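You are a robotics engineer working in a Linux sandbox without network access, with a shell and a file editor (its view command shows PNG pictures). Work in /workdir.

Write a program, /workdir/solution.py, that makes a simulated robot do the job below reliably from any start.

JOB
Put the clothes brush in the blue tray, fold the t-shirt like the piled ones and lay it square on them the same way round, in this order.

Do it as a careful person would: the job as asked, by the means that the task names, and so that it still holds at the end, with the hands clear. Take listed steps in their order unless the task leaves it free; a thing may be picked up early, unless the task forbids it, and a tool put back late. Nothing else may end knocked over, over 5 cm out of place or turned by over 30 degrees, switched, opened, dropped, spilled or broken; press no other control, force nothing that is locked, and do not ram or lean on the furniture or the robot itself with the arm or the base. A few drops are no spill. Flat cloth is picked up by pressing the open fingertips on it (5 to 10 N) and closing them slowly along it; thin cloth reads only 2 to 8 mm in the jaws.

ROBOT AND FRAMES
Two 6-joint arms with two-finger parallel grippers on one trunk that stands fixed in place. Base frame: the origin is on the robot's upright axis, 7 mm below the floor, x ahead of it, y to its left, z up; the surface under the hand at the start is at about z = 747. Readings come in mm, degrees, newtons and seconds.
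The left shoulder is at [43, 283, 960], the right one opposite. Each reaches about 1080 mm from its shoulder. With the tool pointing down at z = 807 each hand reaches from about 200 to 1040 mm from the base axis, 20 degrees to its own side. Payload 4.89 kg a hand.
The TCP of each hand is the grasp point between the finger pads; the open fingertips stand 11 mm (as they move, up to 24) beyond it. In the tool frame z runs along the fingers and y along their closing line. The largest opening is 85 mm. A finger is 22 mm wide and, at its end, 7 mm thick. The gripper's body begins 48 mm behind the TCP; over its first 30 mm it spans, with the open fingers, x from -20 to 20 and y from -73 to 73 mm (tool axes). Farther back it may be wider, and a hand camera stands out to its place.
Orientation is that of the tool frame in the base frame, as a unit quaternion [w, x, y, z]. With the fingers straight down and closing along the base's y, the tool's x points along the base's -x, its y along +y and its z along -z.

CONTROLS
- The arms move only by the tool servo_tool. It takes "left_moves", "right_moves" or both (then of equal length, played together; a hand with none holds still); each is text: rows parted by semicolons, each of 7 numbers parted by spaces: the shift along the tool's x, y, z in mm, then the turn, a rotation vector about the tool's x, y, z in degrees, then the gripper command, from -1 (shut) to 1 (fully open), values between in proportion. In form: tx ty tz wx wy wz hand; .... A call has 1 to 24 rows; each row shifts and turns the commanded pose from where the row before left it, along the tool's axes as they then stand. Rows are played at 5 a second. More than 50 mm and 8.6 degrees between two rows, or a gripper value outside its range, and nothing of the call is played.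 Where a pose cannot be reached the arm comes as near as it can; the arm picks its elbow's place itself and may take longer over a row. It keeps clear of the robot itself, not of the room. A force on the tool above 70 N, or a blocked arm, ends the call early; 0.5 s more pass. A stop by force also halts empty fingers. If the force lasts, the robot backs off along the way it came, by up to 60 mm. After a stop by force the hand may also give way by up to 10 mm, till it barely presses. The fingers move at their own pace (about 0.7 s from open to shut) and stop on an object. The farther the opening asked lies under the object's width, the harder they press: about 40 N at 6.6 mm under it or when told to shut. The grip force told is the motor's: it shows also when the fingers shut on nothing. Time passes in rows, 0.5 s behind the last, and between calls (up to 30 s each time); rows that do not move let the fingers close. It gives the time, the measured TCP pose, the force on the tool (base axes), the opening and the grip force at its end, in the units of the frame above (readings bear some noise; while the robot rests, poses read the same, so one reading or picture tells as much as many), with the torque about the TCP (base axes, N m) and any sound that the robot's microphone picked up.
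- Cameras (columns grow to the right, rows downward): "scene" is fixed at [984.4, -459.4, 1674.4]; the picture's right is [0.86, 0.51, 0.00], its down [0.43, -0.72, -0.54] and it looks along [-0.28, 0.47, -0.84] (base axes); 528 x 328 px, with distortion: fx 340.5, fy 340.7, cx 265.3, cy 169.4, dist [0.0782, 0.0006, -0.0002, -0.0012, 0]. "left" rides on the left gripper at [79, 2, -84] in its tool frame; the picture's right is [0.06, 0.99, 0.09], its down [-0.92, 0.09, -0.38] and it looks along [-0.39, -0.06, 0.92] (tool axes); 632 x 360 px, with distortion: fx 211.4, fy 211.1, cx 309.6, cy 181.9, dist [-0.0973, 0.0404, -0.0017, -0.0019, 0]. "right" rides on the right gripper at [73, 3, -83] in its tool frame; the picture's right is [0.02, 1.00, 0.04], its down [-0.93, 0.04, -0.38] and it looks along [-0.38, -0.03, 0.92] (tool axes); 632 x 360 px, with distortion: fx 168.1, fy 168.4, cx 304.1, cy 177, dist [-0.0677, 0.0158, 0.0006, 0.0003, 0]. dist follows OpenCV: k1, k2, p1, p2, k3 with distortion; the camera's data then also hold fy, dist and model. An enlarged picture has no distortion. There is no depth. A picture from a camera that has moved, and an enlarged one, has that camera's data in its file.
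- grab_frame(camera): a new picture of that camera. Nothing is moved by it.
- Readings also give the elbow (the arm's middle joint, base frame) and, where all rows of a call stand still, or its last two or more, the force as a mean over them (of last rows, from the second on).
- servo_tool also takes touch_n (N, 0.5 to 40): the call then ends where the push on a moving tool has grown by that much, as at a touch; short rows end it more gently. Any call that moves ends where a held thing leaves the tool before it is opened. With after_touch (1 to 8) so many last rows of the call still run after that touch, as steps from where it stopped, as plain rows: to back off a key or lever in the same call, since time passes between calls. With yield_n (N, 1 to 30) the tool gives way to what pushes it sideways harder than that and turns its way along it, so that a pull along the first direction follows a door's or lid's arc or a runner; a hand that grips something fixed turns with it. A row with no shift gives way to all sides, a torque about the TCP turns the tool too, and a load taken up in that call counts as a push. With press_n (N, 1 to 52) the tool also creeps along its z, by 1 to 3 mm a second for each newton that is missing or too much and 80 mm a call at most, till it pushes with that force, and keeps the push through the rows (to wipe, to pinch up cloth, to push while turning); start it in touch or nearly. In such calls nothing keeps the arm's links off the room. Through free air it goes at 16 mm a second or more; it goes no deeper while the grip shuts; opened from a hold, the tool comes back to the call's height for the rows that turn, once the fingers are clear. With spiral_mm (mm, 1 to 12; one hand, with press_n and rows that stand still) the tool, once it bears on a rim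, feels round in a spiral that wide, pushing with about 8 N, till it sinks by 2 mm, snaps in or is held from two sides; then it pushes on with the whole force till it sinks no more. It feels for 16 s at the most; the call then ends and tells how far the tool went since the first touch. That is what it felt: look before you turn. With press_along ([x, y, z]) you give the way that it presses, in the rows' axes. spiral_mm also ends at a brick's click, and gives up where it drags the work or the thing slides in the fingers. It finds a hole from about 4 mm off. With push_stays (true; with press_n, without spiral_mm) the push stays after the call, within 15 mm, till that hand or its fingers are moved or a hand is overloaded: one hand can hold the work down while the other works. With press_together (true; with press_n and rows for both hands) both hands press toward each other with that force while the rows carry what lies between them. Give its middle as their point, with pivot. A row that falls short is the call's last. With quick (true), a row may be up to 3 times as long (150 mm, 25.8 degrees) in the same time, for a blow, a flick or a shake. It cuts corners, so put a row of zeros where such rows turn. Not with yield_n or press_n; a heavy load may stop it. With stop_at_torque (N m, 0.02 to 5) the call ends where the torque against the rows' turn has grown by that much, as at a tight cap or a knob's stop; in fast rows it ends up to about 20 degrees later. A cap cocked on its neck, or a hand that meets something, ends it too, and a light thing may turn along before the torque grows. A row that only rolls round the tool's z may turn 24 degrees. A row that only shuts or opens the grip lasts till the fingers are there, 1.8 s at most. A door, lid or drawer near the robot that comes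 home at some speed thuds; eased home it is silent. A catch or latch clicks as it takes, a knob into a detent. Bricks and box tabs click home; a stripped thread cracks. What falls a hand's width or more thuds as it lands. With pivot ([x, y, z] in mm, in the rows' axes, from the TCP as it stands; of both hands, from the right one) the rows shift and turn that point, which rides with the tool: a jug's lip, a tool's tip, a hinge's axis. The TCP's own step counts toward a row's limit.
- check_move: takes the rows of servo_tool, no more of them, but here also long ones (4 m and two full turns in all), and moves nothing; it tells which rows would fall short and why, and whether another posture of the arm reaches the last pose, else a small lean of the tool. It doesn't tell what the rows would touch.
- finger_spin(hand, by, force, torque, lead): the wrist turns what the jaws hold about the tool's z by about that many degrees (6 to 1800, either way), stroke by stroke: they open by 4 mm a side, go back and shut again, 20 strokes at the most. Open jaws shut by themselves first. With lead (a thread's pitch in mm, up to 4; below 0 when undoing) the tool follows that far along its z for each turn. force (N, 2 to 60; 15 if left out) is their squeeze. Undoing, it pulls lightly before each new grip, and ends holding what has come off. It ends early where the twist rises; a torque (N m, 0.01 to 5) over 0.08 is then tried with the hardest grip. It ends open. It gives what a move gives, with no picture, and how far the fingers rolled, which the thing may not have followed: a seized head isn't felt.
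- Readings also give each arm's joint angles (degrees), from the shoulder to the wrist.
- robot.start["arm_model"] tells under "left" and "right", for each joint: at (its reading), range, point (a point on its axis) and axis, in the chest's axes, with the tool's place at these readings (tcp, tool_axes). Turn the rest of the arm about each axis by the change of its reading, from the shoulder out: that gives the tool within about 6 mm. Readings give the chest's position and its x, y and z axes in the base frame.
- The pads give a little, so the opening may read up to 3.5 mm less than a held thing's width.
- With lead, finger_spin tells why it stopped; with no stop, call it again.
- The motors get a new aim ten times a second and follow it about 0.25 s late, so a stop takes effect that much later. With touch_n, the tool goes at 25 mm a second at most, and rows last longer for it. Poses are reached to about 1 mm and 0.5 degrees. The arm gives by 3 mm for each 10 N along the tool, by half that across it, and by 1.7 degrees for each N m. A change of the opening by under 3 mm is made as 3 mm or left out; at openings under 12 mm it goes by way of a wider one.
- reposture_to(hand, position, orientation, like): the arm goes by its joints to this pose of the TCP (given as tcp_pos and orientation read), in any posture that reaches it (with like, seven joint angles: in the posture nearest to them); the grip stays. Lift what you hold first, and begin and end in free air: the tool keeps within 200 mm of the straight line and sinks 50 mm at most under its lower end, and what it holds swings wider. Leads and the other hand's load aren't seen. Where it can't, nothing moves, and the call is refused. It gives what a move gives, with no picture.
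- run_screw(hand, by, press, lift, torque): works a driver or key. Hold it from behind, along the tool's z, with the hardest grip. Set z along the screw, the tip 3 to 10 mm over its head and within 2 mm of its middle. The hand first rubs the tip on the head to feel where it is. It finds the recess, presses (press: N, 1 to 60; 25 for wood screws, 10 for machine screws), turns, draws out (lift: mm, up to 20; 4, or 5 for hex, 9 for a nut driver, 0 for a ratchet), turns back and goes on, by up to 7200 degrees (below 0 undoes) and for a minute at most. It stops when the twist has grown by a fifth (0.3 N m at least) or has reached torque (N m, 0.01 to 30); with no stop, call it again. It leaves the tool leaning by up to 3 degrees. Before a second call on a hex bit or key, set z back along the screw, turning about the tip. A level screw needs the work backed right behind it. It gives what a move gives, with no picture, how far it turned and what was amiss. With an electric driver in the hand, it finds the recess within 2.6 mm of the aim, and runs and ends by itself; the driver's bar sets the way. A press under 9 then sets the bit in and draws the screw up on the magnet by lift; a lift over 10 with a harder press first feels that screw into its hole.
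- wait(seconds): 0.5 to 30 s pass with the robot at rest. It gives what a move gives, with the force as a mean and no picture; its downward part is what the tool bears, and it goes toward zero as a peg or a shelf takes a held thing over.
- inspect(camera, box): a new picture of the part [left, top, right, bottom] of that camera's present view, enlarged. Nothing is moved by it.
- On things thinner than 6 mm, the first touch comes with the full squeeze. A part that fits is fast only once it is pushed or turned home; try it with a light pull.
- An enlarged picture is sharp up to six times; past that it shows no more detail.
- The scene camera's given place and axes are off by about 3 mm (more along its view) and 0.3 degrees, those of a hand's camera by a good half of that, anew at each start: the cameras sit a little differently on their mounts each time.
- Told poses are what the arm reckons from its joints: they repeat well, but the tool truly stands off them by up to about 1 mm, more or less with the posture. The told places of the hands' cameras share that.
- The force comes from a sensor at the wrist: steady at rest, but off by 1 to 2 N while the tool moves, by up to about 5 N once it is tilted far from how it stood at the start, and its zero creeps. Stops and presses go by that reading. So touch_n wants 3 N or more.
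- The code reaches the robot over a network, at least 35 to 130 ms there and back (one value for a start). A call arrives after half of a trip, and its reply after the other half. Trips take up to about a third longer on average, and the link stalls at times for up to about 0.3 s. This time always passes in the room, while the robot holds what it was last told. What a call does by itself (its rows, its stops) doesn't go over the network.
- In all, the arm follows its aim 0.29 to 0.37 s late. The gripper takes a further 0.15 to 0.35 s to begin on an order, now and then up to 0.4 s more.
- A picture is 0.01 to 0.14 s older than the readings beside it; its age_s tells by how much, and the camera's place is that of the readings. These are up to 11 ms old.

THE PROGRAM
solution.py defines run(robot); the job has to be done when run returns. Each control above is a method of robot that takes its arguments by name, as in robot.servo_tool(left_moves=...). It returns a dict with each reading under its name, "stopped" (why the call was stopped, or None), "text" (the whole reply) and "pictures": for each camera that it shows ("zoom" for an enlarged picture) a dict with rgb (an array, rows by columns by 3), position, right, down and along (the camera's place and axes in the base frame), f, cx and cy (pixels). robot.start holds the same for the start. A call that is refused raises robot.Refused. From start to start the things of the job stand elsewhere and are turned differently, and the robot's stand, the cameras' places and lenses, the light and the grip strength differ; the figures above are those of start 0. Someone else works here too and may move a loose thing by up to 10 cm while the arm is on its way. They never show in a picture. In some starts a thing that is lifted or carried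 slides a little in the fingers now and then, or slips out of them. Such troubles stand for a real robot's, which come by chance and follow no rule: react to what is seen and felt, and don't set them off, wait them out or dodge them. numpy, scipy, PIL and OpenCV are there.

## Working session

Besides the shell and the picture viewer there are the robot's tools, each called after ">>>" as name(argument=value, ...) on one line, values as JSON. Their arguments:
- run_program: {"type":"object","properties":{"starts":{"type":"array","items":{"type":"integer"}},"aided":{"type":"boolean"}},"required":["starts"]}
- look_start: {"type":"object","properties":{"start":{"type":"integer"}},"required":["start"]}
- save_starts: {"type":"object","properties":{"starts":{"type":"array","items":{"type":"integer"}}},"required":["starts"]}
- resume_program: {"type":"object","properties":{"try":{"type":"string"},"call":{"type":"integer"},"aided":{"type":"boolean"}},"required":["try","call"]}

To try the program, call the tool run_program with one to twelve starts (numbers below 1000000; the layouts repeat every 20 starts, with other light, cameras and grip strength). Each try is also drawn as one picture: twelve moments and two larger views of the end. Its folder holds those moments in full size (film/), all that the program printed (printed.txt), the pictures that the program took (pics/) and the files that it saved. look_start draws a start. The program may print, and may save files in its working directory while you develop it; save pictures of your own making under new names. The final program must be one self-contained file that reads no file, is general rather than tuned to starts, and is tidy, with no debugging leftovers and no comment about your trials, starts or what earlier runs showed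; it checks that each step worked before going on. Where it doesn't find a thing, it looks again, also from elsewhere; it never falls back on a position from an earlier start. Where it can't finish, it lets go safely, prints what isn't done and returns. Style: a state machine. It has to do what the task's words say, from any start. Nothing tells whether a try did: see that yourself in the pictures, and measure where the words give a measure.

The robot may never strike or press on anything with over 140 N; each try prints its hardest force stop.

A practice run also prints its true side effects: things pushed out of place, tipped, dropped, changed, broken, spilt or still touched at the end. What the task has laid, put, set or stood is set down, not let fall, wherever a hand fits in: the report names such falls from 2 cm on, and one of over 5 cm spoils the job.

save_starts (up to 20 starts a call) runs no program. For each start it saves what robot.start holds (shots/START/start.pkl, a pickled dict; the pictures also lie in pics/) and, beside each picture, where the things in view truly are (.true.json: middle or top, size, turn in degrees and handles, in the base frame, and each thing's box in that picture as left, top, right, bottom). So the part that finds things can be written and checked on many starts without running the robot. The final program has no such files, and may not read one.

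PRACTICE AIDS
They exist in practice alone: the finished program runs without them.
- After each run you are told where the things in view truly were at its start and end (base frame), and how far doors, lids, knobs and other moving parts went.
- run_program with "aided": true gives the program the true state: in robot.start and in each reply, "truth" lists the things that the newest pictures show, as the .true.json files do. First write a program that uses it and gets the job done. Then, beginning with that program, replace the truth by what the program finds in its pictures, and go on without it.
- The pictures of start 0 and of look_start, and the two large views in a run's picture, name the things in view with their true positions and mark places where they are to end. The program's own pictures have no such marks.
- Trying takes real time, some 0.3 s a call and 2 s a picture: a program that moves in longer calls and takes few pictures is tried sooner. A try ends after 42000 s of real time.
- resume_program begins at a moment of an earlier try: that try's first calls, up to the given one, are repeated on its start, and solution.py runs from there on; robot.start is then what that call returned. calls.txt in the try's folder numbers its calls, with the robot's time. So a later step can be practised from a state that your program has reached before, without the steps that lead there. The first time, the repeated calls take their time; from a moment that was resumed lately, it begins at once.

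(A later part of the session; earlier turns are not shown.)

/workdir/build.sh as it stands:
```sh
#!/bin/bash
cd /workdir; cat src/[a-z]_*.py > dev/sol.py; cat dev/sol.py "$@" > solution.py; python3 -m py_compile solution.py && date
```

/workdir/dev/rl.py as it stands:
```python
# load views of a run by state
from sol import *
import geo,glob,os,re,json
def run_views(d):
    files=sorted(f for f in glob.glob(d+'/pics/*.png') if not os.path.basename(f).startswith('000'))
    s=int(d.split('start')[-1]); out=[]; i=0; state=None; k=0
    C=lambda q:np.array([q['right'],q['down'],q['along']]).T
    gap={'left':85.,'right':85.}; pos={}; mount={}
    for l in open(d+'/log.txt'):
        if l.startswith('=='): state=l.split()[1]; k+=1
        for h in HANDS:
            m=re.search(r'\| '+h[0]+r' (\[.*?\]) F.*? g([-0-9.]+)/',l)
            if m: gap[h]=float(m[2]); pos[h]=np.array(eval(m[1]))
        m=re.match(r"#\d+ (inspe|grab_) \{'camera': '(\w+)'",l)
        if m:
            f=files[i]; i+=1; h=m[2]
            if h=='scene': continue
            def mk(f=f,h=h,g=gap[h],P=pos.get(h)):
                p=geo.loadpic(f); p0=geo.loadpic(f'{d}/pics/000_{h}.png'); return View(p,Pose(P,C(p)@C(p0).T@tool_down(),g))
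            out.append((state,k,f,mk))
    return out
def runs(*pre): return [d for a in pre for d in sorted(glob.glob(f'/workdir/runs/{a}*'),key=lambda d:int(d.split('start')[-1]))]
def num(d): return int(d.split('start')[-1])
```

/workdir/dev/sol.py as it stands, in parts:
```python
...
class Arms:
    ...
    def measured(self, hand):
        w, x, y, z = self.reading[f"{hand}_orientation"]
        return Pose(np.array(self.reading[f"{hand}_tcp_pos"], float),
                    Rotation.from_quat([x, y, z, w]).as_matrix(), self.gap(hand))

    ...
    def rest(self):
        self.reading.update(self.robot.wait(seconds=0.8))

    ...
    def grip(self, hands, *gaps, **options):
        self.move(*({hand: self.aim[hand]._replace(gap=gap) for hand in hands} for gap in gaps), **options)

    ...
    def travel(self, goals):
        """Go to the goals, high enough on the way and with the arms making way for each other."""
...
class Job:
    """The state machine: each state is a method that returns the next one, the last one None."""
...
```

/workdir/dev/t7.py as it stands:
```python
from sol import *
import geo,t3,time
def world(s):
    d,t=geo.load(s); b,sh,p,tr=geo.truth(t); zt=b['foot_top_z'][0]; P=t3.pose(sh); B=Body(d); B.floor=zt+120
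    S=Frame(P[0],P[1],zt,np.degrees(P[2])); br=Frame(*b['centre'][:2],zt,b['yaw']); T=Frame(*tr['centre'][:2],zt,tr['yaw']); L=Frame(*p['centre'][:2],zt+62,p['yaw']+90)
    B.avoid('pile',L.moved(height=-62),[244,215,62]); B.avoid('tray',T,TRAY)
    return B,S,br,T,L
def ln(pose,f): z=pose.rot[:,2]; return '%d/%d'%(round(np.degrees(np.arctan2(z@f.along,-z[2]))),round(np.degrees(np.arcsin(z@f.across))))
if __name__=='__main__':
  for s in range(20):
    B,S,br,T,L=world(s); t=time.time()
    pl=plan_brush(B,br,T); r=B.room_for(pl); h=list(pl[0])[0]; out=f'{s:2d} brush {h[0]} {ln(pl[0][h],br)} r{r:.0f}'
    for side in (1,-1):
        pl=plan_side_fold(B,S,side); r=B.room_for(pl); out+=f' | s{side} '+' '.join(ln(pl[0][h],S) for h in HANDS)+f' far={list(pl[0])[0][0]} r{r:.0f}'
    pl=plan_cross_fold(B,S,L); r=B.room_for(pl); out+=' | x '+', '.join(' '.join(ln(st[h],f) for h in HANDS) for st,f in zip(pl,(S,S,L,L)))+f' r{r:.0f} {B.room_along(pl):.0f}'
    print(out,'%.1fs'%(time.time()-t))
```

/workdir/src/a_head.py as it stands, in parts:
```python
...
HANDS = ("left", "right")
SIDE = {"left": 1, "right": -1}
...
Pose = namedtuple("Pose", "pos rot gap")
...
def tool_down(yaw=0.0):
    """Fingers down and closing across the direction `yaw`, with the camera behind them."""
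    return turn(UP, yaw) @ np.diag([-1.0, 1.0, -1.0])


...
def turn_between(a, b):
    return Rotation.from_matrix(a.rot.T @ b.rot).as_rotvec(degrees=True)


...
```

```bash
cd /workdir; for f in a_head d_see e_plan f_eyes g_job; do diff dev/src_direct/$f.py src/$f.py; done; cat dev/hook.py dev/full.py dev/var.py
```

```text
52a53,54
> PACKET_AT = 330.0  # the middle of the folded shirt on the table, from where the hem was
> PACKET_PINCH, PACKET_GAP, PACKET_SWING = 20.0, 50.0, 6.0  # the pinch on it: from its cross fold, opening, lean
349a350,366
> def find_packet(views, table, near, pile):
>     """The frame of the folded shirt on the table, at its middle and along to the collar; or None."""
>     chest = find_print(views, table + 22, near, pile.origin)
>     if chest is None:
>         return None
>     rough = Frame(*chest.at(*LAID_MIDDLE)[:2], table, chest.yaw)
>     middle, _, yaw = cv2.minAreaRect(np.float32(top_layer(views, rough)))
>     return rough.moved(*middle, yaw=wrap(yaw, 90))
> 
> 
> def fold_edge(places, packet):
>     """The frame at the middle of the cross fold of a folded shirt that covers these places."""
>     ends = [places[np.abs(places[:, 1] - b) < 2, 0].min(initial=0) for b in range(-60, 61, 10)]
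>     across = places[np.abs(places[:, 0] - np.median(ends) - 40) < 20, 1]
>     return packet.moved(np.median(ends), across.mean())
> 
> 
101,104c101,104
< def plan_cross_fold(body, strip, pile):
<     """Stations for both hands: across the strip, up until it hangs, over the pile, and laid down on it."""
<     line, apart = CROSS_PINCH
<     way_up = PEEL + [(PEEL[-1][0], pile.origin[2] - strip.origin[2] + HANG + 35)]
---
> def plan_laying(body, line, gap, swing, goal):
>     """Stations for both hands: on a line across the shirt, up until it hangs, over the goal, and laid down there."""
>     apart = CROSS_PINCH[1]
>     way_up = PEEL + [(PEEL[-1][0], goal.origin[2] - line.origin[2] + HANG + 35)]
106,108c106,108
<     stops = [(strip, line, apart, 2 * CLOTH + 2, STRIP_GAP, [(0, 0)]),
<              *((strip, line + ahead, apart, height, 0, free) for ahead, height in way_up),
<              (pile, LANDING, apart, HANG + 35, 0, free), (pile, LAID_AT, apart, LAID_HEIGHT, 0, laid)]
---
>     stops = [(line, 0, apart, 2 * CLOTH + 2, gap, [(swing, swing)]),
>              *((line, ahead, apart, height, 0, free) for ahead, height in way_up),
>              (goal, LANDING, apart, HANG + 35, 0, free), (goal, LAID_AT, apart, LAID_HEIGHT, 0, laid)]
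117,118c117,118
< def plan_tipping(body, pile, laid):
<     """The station to which the opened hands push the roll that their pinch has left standing."""
---
> def plan_tipping(body, goal, laid):
>     """Stations for the opened hands: they push over the roll that their pinch has left standing, and rise from it."""
121,122c121,122
<             station = {hand: tips_at(pile.at(TIPPED_AT + short, SIDE[hand] * CROSS_PINCH[1], TIPPED_HEIGHT),
<                                      leaned(laid[hand].rot, pile.along, swing), PINCH_GAP)
---
>             station = {hand: tips_at(goal.at(TIPPED_AT + short, SIDE[hand] * CROSS_PINCH[1], TIPPED_HEIGHT),
>                                      leaned(laid[hand].rot, goal.along, swing), PINCH_GAP)
127c127,128
<     return body.choose(plans())[0]
---
>     tipped, = body.choose(plans())
>     return [tipped, lifted(tipped, 25), lifted({hand: laid[hand]._replace(gap=PINCH_GAP) for hand in HANDS}, 40)]
59c59,60
<             found = finder(self.eyes.look_with_one(last_seen.origin, 170, 380), last_seen.origin)
---
>             self.close_up = self.eyes.look_with_one(last_seen.origin, 170, 380)
>             found = finder(self.close_up, last_seen.origin)
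97,98c98,99
<     def pinch(self, station, force):
<         """Pinch up the cloth under both hands, if the shirt still lies where it was seen."""
---
>     def pinch(self, station, force, place, outline):
>         """Pinch up the cloth under both hands, if it still fills the outline in which it was seen."""
100c101
<         bare = bare_area(views, "yellow", self.shirt.moved(height=CLOTH), shirt_outline(self.folded), 16)
---
>         bare = bare_area(views, "yellow", place.moved(height=CLOTH), outline, 16)
111a113,131
>     def lift_across(self, plan, place, outline):
>         """Pinch the shirt across its width, and bring it hanging to where the plan lays it down."""
>         self.plan = self.approach(plan)
>         across, *way_up, over_goal, _ = plan
>         self.pinch(across, 8, place, outline)
>         self.arms.move(*way_up, step=25)
>         self.arms.move(over_goal, step=30)
>         self.way_back = way_up[-1:]
>         if not all(self.arms.holds(hand) for hand in HANDS):
>             raise Setback("the t-shirt has left the fingers")
> 
>     def lay_down(self, goal):
>         """Land the hanging shirt's ends, draw it back flat over the goal, and let go."""
>         over_goal, laid = self.plan[-2:]
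>         self.way_back = [laid]
>         self.arms.move(over_goal, lifted(over_goal, -43), laid, step=20)
>         self.arms.touch(lifted(laid, 5 - LAID_HEIGHT), 4, 4)
>         self.release(HANDS, *plan_tipping(self.body, goal, laid))
> 
233c253
<         return self.examine_pile
---
>         return self.fold_across
246c266
<         self.pinch(on_line, 7)
---
>         self.pinch(on_line, 7, self.shirt, shirt_outline(self.folded))
252a273,289
>     def fold_across(self):
>         self.packet = self.shirt.moved(PACKET_AT)
>         plan = plan_laying(self.body, self.shirt.moved(CROSS_PINCH[0]), STRIP_GAP, 0, self.packet)
>         self.lift_across(plan, self.shirt, shirt_outline(self.folded))
>         self.resume = self.examine_packet
>         self.lay_down(self.packet)
>         return self.examine_packet
> 
>     def examine_packet(self):
>         self.packet = self.locate("folded t-shirt", lambda views, near: find_packet(views, self.table, near, self.pile),
>                                   self.packet)
>         places = top_layer(self.close_up, self.packet)
>         self.edge, self.size = fold_edge(places, self.packet), np.ptp(places, axis=0)
>         self.to_do.pop(0)
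>         self.resume = self.examine_pile
>         return self.examine_pile
> 
260c297
<         return self.lift_strip
---
>         return self.lift_packet
262,268c299,300
<     def lift_strip(self):
<         self.plan = self.approach(plan_cross_fold(self.body, self.shirt, self.pile))
<         across, *way_up, over_pile, _ = self.plan
<         self.pinch(across, 8)
<         self.arms.move(*way_up, step=25)
<         self.arms.move(over_pile, step=30)
<         return self.lay_strip
---
>     def plan_stacking(self):
>         return plan_laying(self.body, self.edge.moved(PACKET_PINCH), PACKET_GAP, PACKET_SWING, self.pile)
270,273c302,306
<     def lay_strip(self):
<         self.way_back = [self.plan[-3]]
<         if not all(self.arms.holds(hand) for hand in HANDS):
<             raise Setback("the t-shirt has left the fingers")
---
>     def lift_packet(self):
>         self.lift_across(self.plan_stacking(), self.packet, box_outline(self.size - 20))
>         return self.lay_packet
> 
>     def lay_packet(self):
277,279c310,311
<             self.plan = plan_cross_fold(self.body, self.shirt, self.pile)
<         over_pile, laid = self.plan[-2:]
<         self.way_back, self.resume = [laid], self.check_pile
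---
>             self.plan = self.plan_stacking()
>         self.resume = self.check_pile
281,284c313
<         self.arms.move(over_pile, lifted(over_pile, -43), laid, step=20)
<         self.arms.touch(lifted(laid, 5 - LAID_HEIGHT), 4, 4)
<         tipped = plan_tipping(self.body, self.pile, laid)
<         self.release(HANDS, tipped, lifted(tipped, 25), lifted(laid, 40))
---
>         self.lay_down(self.pile)
310d338
<         self.to_do.pop(0)


import time as _time, os as _os
START=int(_os.getcwd().split('start')[-1]) if 'start' in _os.getcwd() else -1
class Spy:
    def __init__(s,r): s._r=r; s._t=_time.time(); s._n=0; s.start=r.start; s.Refused=r.Refused; s.f=open('log.txt','w')
    def say(s,*a): print(*a,file=s.f,flush=True)
    def __getattr__(s,name):
        def call(**kw):
            rep=getattr(s._r,name)(**kw); s._n+=1
            opt={k:v for k,v in kw.items() if 'moves' not in k}
            line=f"#{s._n} {name[:5]} {opt or ''} real={_time.time()-s._t:.0f}"
            if 'left_tcp_pos' in rep and name in('servo_tool','wait'):
                line+=f" t={rep['time']}"+''.join(f" | {h[0]} {rep[h+'_tcp_pos']} F{rep[h+'_contact_force']} g{rep[h+'_finger_gap']}/{rep[h+'_gripper_force']}" for h in HANDS if h+'_moves' in kw or name=='wait').replace(', ',',')
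            if name=='check_move':
                if 'short' not in rep['text']: return rep
                line+=' '+rep['text'][:200]
            else: line+=''.join(' '+l for l in rep['text'].splitlines() if 'out of reach' in l or 'sound' in l or 'hear' in l)
            s.say(line,(rep.get('stopped') or '')[:90])
            if name in('inspect','grab_frame'):
                for t in rep.get('truth') or []:
                    if t['name']=='yellow t-shirt': s.say('     T',str({k:v for k,v in t.items() if k not in('name','box','centre')}).replace('.0,',',').replace('.0]',']').replace(', ',',').replace("'",''))
                P=[t for t in rep.get('truth') or [] if t['name']=='folded yellow t-shirt' and 'centre' in t]
                if P: t=max(P,key=lambda t:t['centre'][2]); s.say('     P',*t['centre'][:2],t['foot_top_z'][1],t['yaw'])
            return rep
        return call
def _fr(f): return 'None' if f is None else '(%.0f %.0f %.0f %.1f)'%(*f.origin,f.yaw)
Frame.__repr__=_fr
def snap(job,c,r):
    pic=job.robot.start['pictures']['scene']; u,v=project(pic,np.asarray(c,float)); k=pic['f']*r/((c-pic['position'])@pic['along'])
    if 10<u<518 and 10<v<318: job.robot.inspect(camera='scene',box=[int(max(0,u-1.4*k)),int(max(0,v-k)),int(min(528,u+1.4*k)),int(min(328,v+k))])
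_run=run; PEEK=True
def _wrap(name):
    f=getattr(Job,name)
    def g(self):
        self.robot.say('==',name)
        print('==',name,file=open('notes.txt','a'))
        if name=='check_pile': self.robot.say('@@ top')
        if name=='pat_sides' and PEEK and not self.tries['pat']: self.robot.say('@@ top'); self.eyes.look_with_one(self.pile.origin,180,380)
        if name=='examine_packet': self.robot.say('@@ packet',*self.packet.origin,self.packet.yaw)
        if name=='lay_packet': self.robot.say('@@ over'); snap(self,self.pile.at(100,0,140),200)
        try: return f(self)
        finally:
            self.robot.say('   =>',name,'shirt',self.shirt,'pile',self.pile,'tray',self.tray,'brush',self.brush,'table %.1f'%self.table)
            if name=='finish':
                self.robot.say('@@ after'); snap(self,self.pile.origin,170); print('real',round(_time.time()-self.robot._t))
    g.__name__=name; setattr(Job,name,g)
for _n in 'survey feel_table look_for_brush aim_at_brush grasp_brush carry_brush set_brush_down examine_shirt stroke_flap fold_side fold_across examine_packet examine_pile lift_packet lay_packet pat_sides check_pile finish recover'.split(): _wrap(_n)
def run(robot): _run(Spy(robot))
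def _log(name,fmt):
    f=globals()[name]
    def g(*a,**k):
        r=f(*a,**k); print('   ~',name,fmt(r),file=open('notes.txt','a')); return r
    globals()[name]=g
_log('bare_area',int); _log('sticking_out',int); _log('find_print',repr); _log('top_layer',lambda p:(p.min(0),p.max(0)))
_log('find_flaps',lambda F:[(round(f.depth),int(f.area)) for f in F]); _log('fit_outline',lambda r:(r[0],round(r[1],2)))
_log('fold_edge',repr); _log('find_packet',repr); _log('lies_there',int)
_pinch=Job.pinch
def _p(self,station,force,place,outline):
    _pinch(self,station,force,place,outline)
    if len(outline)==4: self.robot.say('@@ pinched'); snap(self,place.at(-60),150)
Job.pinch=_p
_lay=Job.lay_down
def _l(self,goal):
    if goal is not self.pile: self.robot.say('@@ hang'); snap(self,goal.at(100,0,140),200)
    _lay(self,goal)
Job.lay_down=_l
PACKET_PINCH,PACKET_GAP,PACKET_SWING=[(20,50,6),(13,36,6),(27,64,6),(15,50,28)][[514,534,554,574, 512,532,552,572, 519,539,559,579].index(START)%4]
```

```bash
cd /workdir; ls runs | tail -30; cd dev; cat pk.py wd.py st.py
```

```text
024_start494
024_start496
024_start497
024_start498
024_start503
024_start516
025_start600
025_start601
025_start602
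025_start603
025_start604
025_start605
025_start606
025_start607
025_start608
025_start611
025_start613
025_start615
034_start512
034_start514
034_start519
034_start532
034_start534
034_start539
034_start552
034_start554
034_start559
034_start572
034_start574
034_start579
# packet on the table, hanging states and the final state
from seq import *
T=lambda l:ast.literal_eval(re.sub(r'([a-z_]+):',r'"\1":',l[7:]))
tiles=[]; tags=sys.argv[1].split(',')
import io,contextlib
for d in [d for a in sys.argv[2:] for d in sorted(glob.glob(f'/workdir/runs/{a}*'),key=lambda d:int(d.split('start')[-1]))]:
    s=int(d.split('start')[-1]); F=pile_of(d,s); tag=None; got={}
    files=sorted(f for f in glob.glob(d+'/pics/*.png') if not os.path.basename(f).startswith('000')); i=-1
    lines=open(d+'/log.txt').read().splitlines()+['']
    for k,l in enumerate(lines):
        if l.startswith('@@'):
            tag=l.split()[1]
            if tag=='packet' and 'packet' not in got: K=Frame(*map(float,l.split()[2:]))
        if ' servo ' in l: last=l
        if re.match(r'#\d+ (inspe|grab_)',l):
            i+=1
            if tag: got[tag]=(files[i],T(lines[k+1]) if lines[k+1].startswith('     T') else None,last)
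            tag=None
    if 'top' not in got: continue
    out=str(s)
    for tag in ('hang','packet','over','top'):
        f,t,last=got.get(tag,(0,0,0))
        if not t: continue
        if tag in('hang','over'):
            z=np.mean([float(x) for x in re.findall(r',([0-9.]+)\] F',last)])-24
            out+=' | hang n%d h%d,%d w%d g%s'%(z-t['neck'][2],*(z-np.array(t['own_corners'])[:2,2]),np.linalg.norm(np.subtract(*t['own_corners'][:2])),','.join(re.findall(r' g([0-9]+)',last)))
        else:
            G=K if tag=='packet' else F; c=G.local(np.array(t['corners'])); L=lambda q:'(%d %d)'%tuple(G.local(q).round())
            out+=' | %s a%d b%d..%d neck%s hem%s%s top%d'%(tag,c[:,0].min(),c[:,1].min(),c[:,1].max(),L(t['neck']),*map(L,t['own_corners'][:2]),t['top_z']-G.origin[2])
    print(out)
    for tag in tags:
        if tag not in got: tiles.append(np.zeros((320,300,3),'u1')); continue
        p=geo.loadpic(got[tag][0])
        if tag in('top','packet'):
            with contextlib.redirect_stdout(io.StringIO()): tiles.append(rect(p,K if tag=='packet' else F,f'{s} {tag}'))
        else:
            z=p['rgb']; h,w=z.shape[:2]; c=min(h,w); z=cv2.resize(z[h//2-c//2:h//2+c//2,w//2-int(c*.47):w//2+int(c*.47)],(300,320),interpolation=cv2.INTER_AREA).copy()
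            cv2.putText(z,f'{s} {tag}',(3,12),0,.45,(255,0,0),1); tiles.append(z)
n=6 if 6%len(tags)==0 else 8
while len(tiles)%n: tiles.append(tiles[0]*0)
cv2.imwrite('/workdir/dev/sheet.png',np.vstack([np.hstack(tiles[i:i+n]) for i in range(0,len(tiles),n)])[:,:,::-1])
import sys,glob,re,ast,numpy as np
T=lambda l:ast.literal_eval(re.sub(r'([a-z_]+):',r'"\1":',l[7:]))
for d in [d for a in sys.argv[1:] for d in sorted(glob.glob(f'/workdir/runs/{a}*'),key=lambda d:int(d.split('start')[-1]))]:
    tag=None; out=[]
    for l in open(d+'/log.txt'):
        if l.startswith('@@') and l.split()[1] not in('after','strip'): tag=l.split()[1]
        if l.startswith('== fold_across') or l.startswith('== lift_strip'): tag='strip'
        if l.startswith('     T') and tag:
            t=T(l); o=np.array(t['own_corners'],float); n=np.array(t['neck']); c=np.array(t['corners'],float)
            ac=(o[0]-o[1])*[1,1,0]; ac/=np.linalg.norm(ac)
            sh=c[np.argsort(np.linalg.norm(c-n,axis=1))[:2]]; w=np.linalg.norm((sh[0]-sh[1])[:2])
            if w>150: ac=(sh[0]-sh[1])*[1,1,0]/w; ac*=np.sign(ac[1])
            out.append('%s w%d x%d d%d'%(tag[:4],w,(o[2]-o[3])@ac,np.mean([np.linalg.norm(np.cross(q-n,ac)) for q in o[2:]]))); tag=None
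    print(d.split('start')[-1],' | '.join(out))
import glob,re,numpy as np,sys
for d in sorted(glob.glob('../runs/0[2-9]*')):
    try: t=open(d+'/log.txt').read()
    except: continue
    if d.split('/')[-1]<sys.argv[1]: continue
    out=[]
    for m in re.finditer(r'== stroke_flap\n(.*?)=> stroke_flap shirt \((.*?)\).*?table ([0-9.]+).*?=> examine_shirt shirt \((.*?)\)',t,re.S):
        P=re.findall(r'\[([-0-9.,]+)\] F\[([-0-9.,]+)\] g0\.',m[1])
        if len(P)<3: continue
        a,b=(np.array(x.split(),float) for x in (m[2],m[4])); z=[float(p[0].split(',')[2])-24-float(m[3]) for p in P[-2:]]
        out.append('z %.1f %.1f Fz %s moved %d/%d'%(*z,P[-1][1].split(',')[2],np.linalg.norm((a-b)[:2]),abs(a[3]-b[3])))
    if out: print(d[8:11],d.split('start')[-1],int(d.split('start')[-1])%20,' | '.join(out))
```

```bash
cd /workdir; cat > dev/e11.py <<'E'
def run(robot):
    job=Job(robot); a=job.arms
    def show(t):
        print(t,*[f"{h[0]} {np.round(a.measured(h).pos-a.aim[h].pos,1)} {np.round(turn_between(a.aim[h],a.measured(h)),1)}" for h in HANDS])
    for k,(x,y,z,yaw) in enumerate([(500,300,850,0),(800,200,830,60),(400,350,1100,-40),(750,150,830,80),(600,400,830,0)]):
        a.travel({h:Pose(np.array([x,y*SIDE[h],z],float),tool_down(-yaw*SIDE[h]),0) for h in HANDS}); show('moved')
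        a.rest(); show(' rest')
        a.grip(HANDS,0); show(' zero')
E
./build.sh dev/e11.py
```

```text
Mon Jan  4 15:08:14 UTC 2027
```

>>> run_program(starts=[519], aided=true)

```text
start 519: the program crashed; ended at 28 s after 18 calls; force stops 1, the hardest at 70 N; side effects: none; picture: runs/035_start519/film.png
truly, at the start (base frame, mm): clothes brush middle [604.0, -369.0, 765.0], turned 17.0 degrees; blue tray top [843.0, 369.0, 752.0], turned -85.0 degrees; yellow t-shirt middle [710.0, -95.0, 751.0], its own corners (two of the hem, then the upper outer ends) [[445.0, 68.0, 749.0], [472.0, -296.0, 750.0], [835.0, -349.0, 765.0], [828.0, 184.0, 750.0]], the middle of its top edge [814.0, -76.0, 753.0], 91% lying open; folded yellow t-shirt middle [573.0, 328.0, 799.0], turned -63.0 degrees; folded yellow t-shirt middle [580.0, 322.0, 778.0], turned -62.0 degrees; folded yellow t-shirt middle [582.0, 332.0, 758.0], turned -65.0 degrees; blue tray middle [843.0, 369.0, 759.0], turned -85.0 degrees
truly, at the end (base frame, mm): clothes brush middle [604.0, -369.0, 765.0], turned 17.0 degrees; blue tray top [843.0, 369.0, 752.0], turned -85.0 degrees; yellow t-shirt middle [710.0, -95.0, 751.0], its own corners (two of the hem, then the upper outer ends) [[445.0, 68.0, 749.0], [472.0, -296.0, 750.0], [835.0, -349.0, 765.0], [828.0, 184.0, 750.0]], the middle of its top edge [814.0, -76.0, 753.0], 91% lying open; folded yellow t-shirt middle [573.0, 328.0, 799.0], turned -63.0 degrees; folded yellow t-shirt middle [580.0, 322.0, 778.0], turned -62.0 degrees; folded yellow t-shirt middle [582.0, 332.0, 758.0], turned -65.0 degrees; red tape gun middle [588.0, 571.0, 776.0], turned -15.0 degrees; blue tray middle [843.0, 369.0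, 759.0], turned -85.0 degrees; brown carton right wall middle [535.0, 834.0, 752.0], turned to 2.0 degrees (shut 90.0, open 0.0); brown carton right top flap middle [620.0, 840.0, 752.0], turned to -0.0 degrees (shut 90.0, open 0.0)
truly, parts that move: brown carton right wall turns from 90 (shut) to 0 (open) degrees: 2 at the start, 2 to 2 on the way, 2 at the end; brown carton right top flap turns from 90 (shut) to 0 (open) degrees: -0 at the start, -0 to -0 on the way, -0 at the end
moved l [0. 0. 0.] [ 0.  -0.2  0. ] r [-0.1  0.1  0.3] [0.  0.2 0. ]
 rest l [ 0.1 -0.1  0.2] [-0.1 -0.2  0. ] r [0.  0.  0.5] [0.  0.1 0. ]
 zero l [ 0.1 -0.1  0.2] [-0.1 -0.2  0. ] r [ 0.  -0.1  0.5] [0.  0.1 0. ]
moved l [ 0.2 -0.2  0.2] [-0.   0.2  0.1] r [ 0.1 -0.6  0. ] [ 0.1  0.2 -0.1]
 rest l [ 0.2 -0.2  0.2] [-0.   0.2  0.1] r [ 0.1 -0.6  0. ] [ 0.1  0.2 -0.1]
 zero l [ 0.2 -0.2  0.2] [-0.   0.2  0.1] r [ 0.1 -0.6  0. ] [ 0.1  0.2 -0.1]
moved l [ 0.9 -0.5  0.1] [ 0.  -0.1  0.2] r [ 0.   0.  -0.6] [ 0.2 -0.1 -0.1]
 rest l [ 0.8 -0.5  0.1] [ 0.  -0.1  0.2] r [ 0.1  0.  -0.6] [ 0.2 -0.1 -0.1]
 zero l [ 0.8 -0.5  0.1] [ 0.  -0.1  0.2] r [ 0.1  0.  -0.5] [ 0.2 -0.1 -0.1]
moved l [ 0.7 -0.9  1. ] [ 0.1 -0.1 -0.1] r [0.1 0.2 0.9] [ 0.1 -0.1 -0. ]
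 rest l [ 0.5 -0.1  0.4] [ 0.  -0.2 -0.2] r [ 0.2 -0.5  0.2] [ 0.1 -0.2 -0. ]
 zero l [ 0.5 -0.1  0.4] [ 0.  -0.2 -0.2] r [ 0.2 -0.5  0.2] [ 0.1 -0.2 -0. ]
Traceback (most recent call last):
  File "solution.py", line 1321, in run
    a.travel({h:Pose(np.array([x,y*SIDE[h],z],float),tool_down(-yaw*SIDE[h]),0) for h in HANDS}); show('moved')
    ~~~~~~~~^^^^^^^^^^^^^^^^^^^^^^^^^^^^^^^^^^^^^^^^^^^^^^^^^^^^^^^^^^^^^^^^^^^^^^^^^^^^^^^^^^^^
  File "solution.py", line 384, in travel
    self.move(*route, goals)
    ~~~~~~~~~^^^^^^^^^^^^^^^
  File "solution.py", line 341, in move
    raise Setback(stopped)
<run_path>.Setback: stopped in row 13 (left hand): the force on the tool passed its limit at 70 N (the readings are from after the stop); the commanded pose is now the measured one
```

```bash
cd /workdir/dev; python3 st.py 020; python3 wd.py 034
```

```text
021 421 1 z 9.5 7.9 Fz 0.4 moved 1/0
021 423 3 z 5.9 6.9 Fz 0.2 moved 1/0
021 428 8 z 5.4 6.8 Fz -0.2 moved 0/0
021 429 9 z 7.7 7.3 Fz -0.2 moved 0/0
021 430 10 z 6.2 7.6 Fz 0.4 moved 78/5 | z 6.8 7.9 Fz 0.2 moved 13/8 | z 7.2 7.9 Fz 0.3 moved 0/0
021 431 11 z 7.3 6.2 Fz -0.4 moved 72/1
021 433 13 z 4.6 6.1 Fz 0.0 moved 1/0
021 435 15 z 7.1 7.9 Fz -0.1 moved 1/0
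022 440 0 z 7.5 6.2 Fz -0.3 moved 0/0
022 441 1 z 8.6 7.0 Fz -0.2 moved 1/0
022 445 5 z 7.8 8.3 Fz 0.1 moved 1/0
022 447 7 z 7.4 8.3 Fz 0.3 moved 4/0
022 451 11 z 5.5 6.2 Fz 0.3 moved 0/0
022 453 13 z 5.0 6.3 Fz -0.1 moved 1/0
022 459 19 z 5.3 4.1 Fz 0.2 moved 2/0
023 463 3 z 6.3 6.8 Fz 0.2 moved 1/0
023 464 4 z 8.1 8.4 Fz -0.1 moved 1/0
023 465 5 z 6.8 6.9 Fz -0.1 moved 0/0
023 468 8 z 8.0 7.6 Fz -0.2 moved 1/0
023 469 9 z 8.0 7.3 Fz -0.1 moved 1/0
023 471 11 z 4.9 5.8 Fz 0.1 moved 42/0
023 475 15 z 5.4 5.3 Fz 0.0 moved 1/0
023 476 16 z 5.4 6.1 Fz -0.1 moved 1/0
024 481 1 z 8.5 7.6 Fz -0.1 moved 1/0
024 483 3 z 5.1 6.2 Fz 0.3 moved 1/0
024 485 5 z 7.6 7.6 Fz -0.4 moved 0/0
024 489 9 z 6.0 6.3 Fz 0.0 moved 1/0
024 496 16 z 6.6 6.3 Fz -0.4 moved 2/0
024 503 3 z 5.8 6.5 Fz -0.1 moved 2/0
024 516 16 z 7.7 7.7 Fz 0.0 moved 1/0
034 519 19 z 4.1 3.2 Fz 2.3 moved 153/8
034 539 19 z 6.5 6.5 Fz -0.7 moved 0/0
034 559 19 z 5.7 5.0 Fz -1.6 moved 1/0
034 579 19 z 7.5 7.9 Fz 0.2 moved 1/0
512 stri w204 x106 d89 | hang w79 x78 d75 | pack w215 x76 d72 | pinc w225 x76 d70 | over w217 x60 d70 | top w228 x51 d77 | top w220 x51 d77 | top w222 x51 d78 | top w212 x51 d77
514 stri w202 x108 d94 | hang w121 x53 d65 | pack w245 x46 d68 | pinc w246 x46 d62 | over w97 x17 d56 | top w256 x13 d53 | top w239 x13 d55 | top w239 x13 d55 | top w239 x13 d55
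519 
532 stri w198 x95 d91 | hang w206 x42 d66 | pack w245 x30 d63 | pinc w246 x29 d60 | over w236 x-36 d42 | top w270 x-54 d49 | top w252 x-52 d49 | top w249 x-51 d50 | top w245 x-50 d50
534 stri w199 x114 d96 | hang w191 x69 d78 | pack w224 x78 d73 | pinc w224 x76 d69 | over w96 x-15 d36 | top w258 x-20 d45 | top w237 x-19 d45 | top w221 x-20 d45
539 stri w199 x55 d100 | hang w210 x42 d69 | pack w222 x44 d62 | pinc w227 x45 d60 | over w57 x10 d54 | top w228 x0 d58 | top w225 x0 d59 | top w225 x0 d59 | top w225 x0 d59
552 stri w203 x112 d88 | hang w87 x68 d65 | pack w235 x55 d66 | pinc w228 x58 d63 | over w213 x37 d60 | top w256 x34 d57 | top w253 x35 d57 | top w252 x35 d57 | top w251 x35 d57
554 stri w201 x113 d90 | hang w195 x53 d76 | pack w220 x75 d71 | pinc w193 x75 d68 | over w198 x53 d64 | top w232 x45 d68 | top w217 x45 d69
559 stri w198 x57 d94 | hang w195 x22 d63 | pack w217 x10 d63 | pinc w215 x16 d54 | over w206 x16 d55 | top w222 x14 d57 | top w209 x14 d56
572 stri w204 x112 d83 | hang w208 x46 d55 | pack w234 x42 d60 | pinc w234 x42 d57 | over w238 x15 d48 | top w255 x1 d57 | top w240 x1 d58 | top w233 x0 d58
574 stri w201 x117 d94 | hang w201 x58 d75 | pack w212 x58 d67 | pinc w212 x58 d63 | over w200 x-33 d42 | top w252 x-54 d58 | top w241 x-50 d59 | top w225 x-49 d59 | top w222 x-49 d59
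579 stri w189 x19 d98 | hang w188 x57 d71 | pack w229 x59 d71 | pinc w229 x60 d69 | over w212 x33 d57 | top w226 x33 d55 | top w225 x34 d56
```

```bash
cd /workdir/dev; cat t13.py; cat t17.py; cat ed.py; cat seq.py | head -40; grep -n -A40 'carry_brush' ../runs/034_start514/log.txt | cut -c1-200 | head -90
```

```text
from rl import *
from t7 import world
import sys
from multiprocessing import Pool
def err(f,t): return '   NONE    ' if f is None else '%3.0f %3.0f %3.0f'%(*t.local(f.origin),wrap(f.yaw-t.yaw,180))
def one(d):
    s=num(d); B,S,br,T,L=world(s%20)
    zt=float(re.findall(r'table ([0-9.]+)',open(d+'/log.txt').read())[-1])
    V=run_views(d); G=lambda st:[v[3] for v in V if v[0]==st]
    sv=[m() for m in G('survey')[:2]]; out=f'{s} T '+err(find_tray(sv,zt),T)+'|'+err(find_tray([G('look_for_brush')[0]()],zt,T.origin),T)
    out+=' B '+err(find_brush(sv,zt),br)+'|'+err(find_brush([G('look_for_brush')[1]()],zt,br.origin),br)
    if G('aim_at_brush'): out+='|'+err(find_brush([G('aim_at_brush')[0]()],zt,br.origin),br)
    if G('grasp_brush'): out+=' lies %d'%lies_there(G('grasp_brush')[0](),Frame(*br.origin[:2],zt,br.yaw))
    if G('carry_brush'): out+=' bare %d'%bare_area([G('carry_brush')[-1]()],'blue',Frame(*T.origin[:2],zt+19,T.yaw),box_outline(TRAY),10)
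    if G('aim_at_brush'): out+=' end T '+err(find_tray([G('look_for_brush')[-2]()],zt,T.origin),T)+' B '+err(find_brush([G('look_for_brush')[-1]()],zt,T.origin),T)
    out+=' S '+err(find_shirt(sv,zt),S)
    return out
if __name__=='__main__':
    with Pool(4) as p:
        for o in p.map(one,runs(*sys.argv[1:])): print(o)
from t7 import *
from multiprocessing import Pool
def one(s):
    B,S,br,T,L=world(s); t=time.time(); K=S.moved(PACKET_AT); out=f'{s}'
    for line,gap,sw,goal in ((S.moved(245),64,0,K),(K.moved(-100),50,6,L),(K.moved(-105),50,28,L)):
        pl=plan_laying(B,line,gap,sw,goal); pl=pl+plan_tipping(B,goal,pl[-1])
        out+=' | tip %d '%goal.local(tips_of(pl[-3]["left"]))[0]+' '.join(ln(pl[i][h],goal) for i in (-4,-3) for h in HANDS)+f' r{B.room_for(pl):.0f} {B.room_along(pl):.0f}'
    return out+' %.1fs'%(time.time()-t)
with Pool(4) as p:
    for o in p.map(one,range(20)): print(o)
import os; os.chdir('/workdir')
def sub(path,a,b,n=1):
    s=open(path).read(); assert s.count(a)>=1,(path,a); open(path,'w').write(s.replace(a,b) if n==0 else s.replace(a,b,n))
def block(path,a,b,new):
    s=open(path).read(); i=s.index(a); j=s.index(b,i) if b else len(s); open(path,'w').write(s[:i]+new+s[j:])
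# usage: seq.py RUNPREFIX... : every top view (hand camera above the pile) rectified + following scene zoom
import sys,glob,os,cv2,numpy as np
sys.path.insert(0,'/workdir/dev')
from ev import *
def rect(top,F,label):
    A,B=np.meshgrid(np.arange(160,-160,-1.),np.arange(150,-150,-1.),indexing='ij')
    u,v=geo.project(top,F.at(A,B,14)); im=cv2.remap(top['rgb'],u.astype('f4'),v.astype('f4'),1)
    lg=np.log(cv2.GaussianBlur(im.astype('f4'),(0,0),1)+6); g=lg[...,1]-lg[...,2]
    m=g>(np.median(g[100:220,60:240])+np.median(g[:,:6]))/2
    from scipy import ndimage
    m=ndimage.binary_fill_holes(m); lab,n=ndimage.label(m); m=lab==lab[160,150]
    prof=' '.join('%d:%d..%d'%(a,B[160-a][m[160-a]].min(),B[160-a][m[160-a]].max()) for a in(-100,-50,0,40,75) if m[160-a].any())
    print('  ',label,'a %d..%d b %d..%d |'%(A[m].min(),A[m].max(),B[m].min(),B[m].max()),prof)
    im=np.clip(im*(215/np.percentile(im[m][:,0],80)),0,255).astype('u1')
    for k,c in ((0,(0,0,255)),(25,(255,0,0))): cv2.rectangle(im,(150-108-k,160-122-k),(150+108+k,160+122+k),c,1)
    cv2.putText(im,label,(3,12),0,.45,(255,255,255),1); return im
if __name__=='__main__':
  tiles=[]
  for d in [d for a in sys.argv[2:] for d in sorted(glob.glob(f'/workdir/runs/{a}*'),key=lambda d:int(d.split('start')[-1]))]:
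    s=int(d.split('start')[-1]); F=pile_of(d,s); tag=None
    L=lambda q:'(%d %d %d)'%(*F.local(q).round(),q[2]-F.origin[2])
    files=sorted(f for f in glob.glob(d+'/pics/*.png') if not os.path.basename(f).startswith('000')); i=-1
    lines=open(d+'/log.txt').read().splitlines()
    n=sum(1 for l in lines if re.match(r'#\d+ (inspe|grab_)',l)); files=files[len(files)-n:]
    for k,l in enumerate(lines):
        if l.startswith('@@'): tag=l.split()[1]
        if re.match(r'#\d+ (inspe|grab_)',l):
            i+=1
            if tag and tag in sys.argv[1].split(','):
                p=geo.loadpic(files[i])
                if tag=='top':
                    tiles.append(rect(p,F,f'{s} {i}'))
                    if k+1<len(lines) and lines[k+1].startswith('     T'):
                        t=ast.literal_eval(re.sub(r'([a-z_]+):',r'"\1":',lines[k+1][7:])); print('      cor',*map(L,t['corners']),'neck',L(t['neck']),'top',round(t['top_z']-F.origin[2]))
                else:
                    z=p['rgb']; h,w=z.shape[:2]; c=min(h,w); z=cv2.resize(z[h//2-c//2:h//2+c//2,w//2-int(c*.47):w//2+int(c*.47)],(300,320),interpolation=cv2.INTER_AREA).copy()
                    cv2.putText(z,f'{s} {tag}',(3,12),0,.45,(255,0,0),1); tiles.append(z)
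            tag=None
  n=min(6,len(tiles))
  while len(tiles)%n: tiles.append(tiles[0]*0)
35:== carry_brush
36-#23 servo  real=31 t=36.0 | l [377.6,-298.9,808.6] F[-0.7,0.0,-1.3] g44.0/36.1 
37-#24 servo  real=37 t=41.8 | l [719.8,343.5,806.6] F[-0.4,-0.2,-0.2] g32.8/0.1 stopped in row 24 (left hand): the held thing left the tool; the commanded pose is now the
38:   => carry_brush shirt (319 -55 736 -0.9) pile (481 340 792 -8.3) tray (726 374 730 107.4) brush None table 730.0
39-== recover
40-#25 wait {'seconds': 0.8} real=38 t=43.1 | l [719.8,343.4,806.5] F[-0.6,-0.5,0.0] g0.0/20.5 | r [397.8,-638.9,1199.4] F[0.3,0.5,-0.1] g84.8/0.1 
41-   => recover shirt (319 -55 736 -0.9) pile (481 340 792 -8.3) tray (726 374 730 107.4) brush None table 730.0
42-== look_for_brush
43-#27 servo  real=40 t=46.4 | l [765.5,376.9,1014.2] F[-0.4,0.0,-0.3] g85.2/0.2 | r [397.8,-638.9,1199.3] F[0.1,0.4,0.1] g84.8/0.1 
44-#28 inspe {'camera': 'left', 'box': [190, 9, 409, 221]} real=40 
45-     T {corners: [[322,127,732],[316,-237,733],[701,-336,733],[711,213,733]],top_z: 737,own_corners: [[322,127,732],[316,-237,733],[701,-336,733],[711,213,733]],lies_open: 1,neck: [803,-63,732]}
46-     P 481.0 343.0 792.0 -99.0
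47-#30 servo  real=43 t=49.9 | l [568.2,303.5,1216.5] F[-0.8,0.0,-0.3] g85.2/0.1 | r [564.9,-203.8,1222.6] F[-0.3,-0.5,-0.2] g84.8/0.0 
48-#31 grab_ {'camera': 'left'} real=43 
49-     T {corners: [[322,127,732],[316,-237,733],[701,-336,733],[711,213,733]],top_z: 737,own_corners: [[322,127,732],[316,-237,733],[701,-336,733],[711,213,733]],lies_open: 1,neck: [803,-63,732]}
50-     P 481.0 343.0 792.0 -99.0
51-#32 inspe {'camera': 'right', 'box': [152, 0, 632, 245]} real=44 
52-     T {corners: [[322,127,732],[316,-237,733],[701,-336,733],[711,213,733]],top_z: 737,own_corners: [[322,127,732],[316,-237,733],[701,-336,733],[711,213,733]],lies_open: 1,neck: [803,-63,732]}
53-     P 481.0 343.0 792.0 -99.0
54-#34 servo  real=46 t=53.3 | l [764.2,329.3,1014.4] F[-0.5,-0.1,0.2] g85.2/0.1 | r [397.5,-638.8,1199.9] F[-0.2,0.4,0.2] g84.8/0.1 
55-#35 inspe {'camera': 'left', 'box': [190, 10, 408, 222]} real=46 
56-     T {corners: [[322,127,732],[316,-237,733],[701,-336,733],[711,213,733]],top_z: 737,own_corners: [[322,127,732],[316,-237,733],[701,-336,733],[711,213,733]],lies_open: 1,neck: [803,-63,732]}
57-     P 481.0 343.0 792.0 -99.0
58-   => look_for_brush shirt (319 -55 736 -0.9) pile (481 340 792 -8.3) tray (726 376 730 107.4) brush (723 327 730 108.0) table 730.0
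59-== aim_at_brush
60-#37 servo  real=48 t=56.7 | l [723.3,327.2,868.4] F[-0.4,-0.1,-0.1] g85.2/0.0 | r [397.6,-639.0,1199.7] F[-0.1,0.4,-0.2] g84.8/0.1 
61-#38 grab_ {'camera': 'left'} real=49 
62-     T {corners: [[322,127,732],[316,-237,733],[701,-336,733],[711,213,733]],top_z: 737,own_corners: [[322,127,732],[316,-237,733],[701,-336,733],[711,213,733]],lies_open: 1,neck: [803,-63,732]}
63-     P 481.0 343.0 792.0 -99.0
64-#39 servo  real=50 t=58.1 | l [723.1,326.8,794.8] F[-0.4,-0.3,0.3] g85.2/0.1 
65-#40 grab_ {'camera': 'left'} real=50 
66-     T {corners: [[322,127,732],[316,-237,733],[701,-336,733],[711,213,733]],top_z: 737,own_corners: [[322,127,732],[316,-237,733],[701,-336,733],[711,213,733]],lies_open: 1,neck: [803,-63,732]}
67-     P 481.0 343.0 792.0 -99.0
68-   => aim_at_brush shirt (319 -55 736 -0.9) pile (481 340 792 -8.3) tray (726 376 730 107.4) brush (723 327 730 108.0) table 730.0
69-== grasp_brush
70-#41 servo {'touch_n': 6} real=52 t=60.7 | l [723.7,327.0,764.7] F[-0.3,-0.4,0.8] g85.2/0.2 stopped in row 7 (left hand): the force on the tool changed by as much as was asked; the c
71-   => grasp_brush shirt (319 -55 736 -0.9) pile (481 340 792 -8.3) tray (726 376 730 107.4) brush (723 327 730 108.0) table 730.0
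72-== recover
73-#42 wait {'seconds': 0.8} real=54 t=62.1 | l [723.7,327.0,764.7] F[0.0,-0.5,0.5] g85.2/0.1 | r [397.6,-639.0,1199.7] F[0.1,0.4,0.0] g84.8/0.1 
74-   => recover shirt (319 -55 736 -0.9) pile (481 340 792 -8.3) tray (726 376 730 107.4) brush (723 327 730 108.0) table 730.0
75-== look_for_brush
76-#44 servo  real=56 t=65.5 | l [764.4,378.5,1014.8] F[-0.6,-0.3,-0.1] g85.2/0.0 | r [397.7,-639.0,1199.7] F[0.4,0.2,0.2] g84.8/0.1 
77-#45 inspe {'camera': 'left', 'box': [189, 8, 408, 221]} real=57 
78-     T {corners: [[322,127,732],[316,-237,733],[701,-336,733],[711,213,733]],top_z: 737,own_corners: [[322,127,732],[316,-237,733],[701,-336,733],[711,213,733]],lies_open: 1,neck: [803,-63,732]}
--
125:== carry_brush
126-#69 servo  real=80 t=92.5 | l [722.4,325.5,803.0] F[-0.5,0.0,-1.0] g44.0/34.6 
127-#70 servo  real=81 t=93.9 | l [726.8,376.3,803.4] F[-0.7,-0.3,-0.9] g44.0/35.4 
128-#71 grab_ {'camera': 'left'} real=82 
129-     T {corners: [[322,127,732],[316,-237,733],[701,-336,733],[711,213,733]],top_z: 737,own_corners: [[322,127,732],[316,-237,733],[701,-336,733],[711,213,733]],lies_open: 1,neck: [803,-63,732]}
130-     P 481.0 343.0 792.0 -99.0
131:   => carry_brush shirt (319 -55 736 -0.9) pile (481 340 792 -8.3) tray (726 376 730 107.3) brush None table 730.0
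132-== set_brush_down
133-#72 servo {'touch_n': 5} real=86 t=98.1 | l [726.9,376.3,774.3] F[-0.3,-0.2,-0.3] g43.5/35.0 stopped in row 18 (left hand): the force on the tool changed by as much as was asked; the 
134-#73 servo {'touch_n': 12} real=90 t=101.0 | l [727.2,376.2,763.5] F[-0.1,-1.3,0.9] g43.5/34.7 stopped in row 11 (left hand): the force on the tool changed by as much as was asked; the 
135-#74 servo  real=91 t=102.4 | l [727.2,376.3,763.5] F[-0.4,-0.1,-0.4] g67.7/0.0 
136-#75 servo  real=92 t=103.7 | l [726.9,376.5,833.1] F[-0.2,-0.8,-0.7] g67.7/0.0 
137-   => set_brush_down shirt (319 -55 736 -0.9) pile (481 340 792 -8.3) tray (726 376 730 107.3) brush (726 376 730 0.0) table 730.0
138-== look_for_brush
139-#77 servo  real=94 t=106.9 | l [765.3,380.1,1013.8] F[0.3,0.0,-0.3] g85.2/0.1 | r [397.6,-639.1,1199.4] F[-0.1,0.3,0.0] g84.8/0.0 
140-#78 inspe {'camera': 'left', 'box': [189, 9, 408, 222]} real=95 
141-     T {corners: [[322,127,732],[316,-237,733],[701,-336,733],[711,213,733]],top_z: 737,own_corners: [[322,127,732],[316,-237,733],[701,-336,733],[711,213,733]],lies_open: 1,neck: [803,-63,732]}
142-     P 481.0 343.0 792.0 -99.0
143-#80 servo  real=96 t=108.5 | l [765.3,380.1,1013.8] F[0.3,-0.1,-0.2] g85.2/0.0 | r [397.6,-639.1,1199.4] F[-0.4,0.3,0.0] g84.8/0.1 
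144-#81 inspe {'camera': 'left', 'box': [189, 9, 408, 222]} real=96 
145-     T {corners: [[322,127,732],[316,-237,733],[701,-336,733],[711,213,733]],top_z: 737,own_corners: [[322,127,732],[316,-237,733],[701,-336,733],[711,213,733]],lies_open: 1,neck: [803,-63,732]}
146-     P 481.0 343.0 792.0 -99.0
147-   => look_for_brush shirt (319 -55 736 -0.9) pile (481 340 792 -8.3) tray (732 381 730 111.3) brush (727 380 730 107.6) table 730.0
148-== examine_shirt
149-#83 servo  real=99 t=111.8 | l [586.5,116.5,1239.8] F[-0.2,-0.1,-0.4] g85.2/0.0 | r [582.6,-232.8,1244.2] F[-0.7,-0.3,0.0] g84.8/0.0 
150-#84 inspe {'camera': 'left', 'box': [87, 11, 369, 237]} real=99 
151-     T {corners: [[322,127,732],[316,-237,733],[701,-336,733],[711,213,733]],top_z: 737,own_corners: [[322,127,732],[316,-237,733],[701,-336,733],[711,213,733]],lies_open: 1,neck: [803,-63,732]}
152-#85 inspe {'camera': 'right', 'box': [249, 6, 492, 208]} real=100 
153-     T {corners: [[322,127,732],[316,-237,733],[701,-336,733],[711,213,733]],top_z: 737,own_corners: [[322,127,732],[316,-237,733],[701,-336,733],[711,213,733]],lies_open: 1,neck: [803,-63,732]}
154-   => examine_shirt shirt (320 -55 730 -1.0) pile (481 340 792 -8.3) tray (732 381 730 111.3) brush (727 380 730 107.6) table 730.0
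155-== fold_side
156-#87 servo  real=103 t=116.0 | l [341.8,-150.3,801.2] F[-0.2,-0.5,0.4] g30.4/0.0 | r [763.1,-160.9,801.2] F[-0.1,0.4,-0.2] g29.9/0.1 
157-#89 grab_ {'camera': 'left'} real=103 
158-     T {corners: [[322,127,732],[316,-237,733],[701,-336,733],[711,213,733]],top_z: 737,own_corners: [[322,127,732],[316,-237,733],[701,-336,733],[711,213,733]],lies_open: 1,neck: [803,-63,732]}
159-#90 grab_ {'camera': 'right'} real=104 
160-     T {corners: [[322,127,732],[316,-237,733],[701,-336,733],[711,213,733]],top_z: 737,own_corners: [[322,127,732],[316,-237,733],[701,-336,733],[711,213,733]],lies_open: 1,neck: [803,-63,732]}
161-#91 servo  real=109 t=117.5 | l [341.7,-150.3,760.7] F[-0.5,-0.1,0.2] g30.4/0.1 | r [763.7,-160.7,761.7] F[-0.6,0.4,0.2] g29.9/0.0 
162-#92 servo {'press_n': 7} real=279 t=124.9 | l [342.4,-150.5,756.3] F[-1.0,1.2,6.8] g4.4/7.3 | r [764.1,-160.3,756.5] F[-1.8,0.1,6.4] g4.8/4.9 
163-#93 servo  real=328 t=127.4 | l [345.7,30.4,945.1] F[-0.5,-0.5,-0.4] g4.4/7.0 | r [766.3,18.3,944.8] F[-0.5,0.5,0.2] g3.2/35.5 
164-#94 servo  real=372 t=129.9 | l [342.4,-151.5,759.8] F[-0.3,0.1,0.6] g4.4/7.1 | r [762.5,-163.4,760.4] F[-0.4,1.5,2.1] g3.2/35.8 
165-#95 servo  real=395 t=131.3 | l [342.5,-151.6,759.7] F[-0.1,-0.3,0.1] g28.4/0.0 | r [762.4,-163.6,759.1] F[-0.2,0.1,0.5] g27.2/0.2 
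166-#96 servo  real=409 t=132.7 | l [342.7,-151.5,829.6] F[-0.2,0.0,-0.7] g28.4/0.0 | r [762.7,-163.5,829.4] F[-0.1,0.4,-0.3] g27.2/0.1 
167-   => fold_side shirt (320 -55 730 -1.0) pile (481 340 792 -8.3) tray (732 381 730 111.3) brush (727 380 730 107.6) table 730.0
168-== examine_shirt
169-#98 servo  real=412 t=136.1 | l [588.1,114.2,1230.9] F[-0.9,-0.1,-0.1] g85.2/0.1 | r [589.0,-234.4,1235.6] F[-0.6,0.4,0.2] g85.2/0.1 
```

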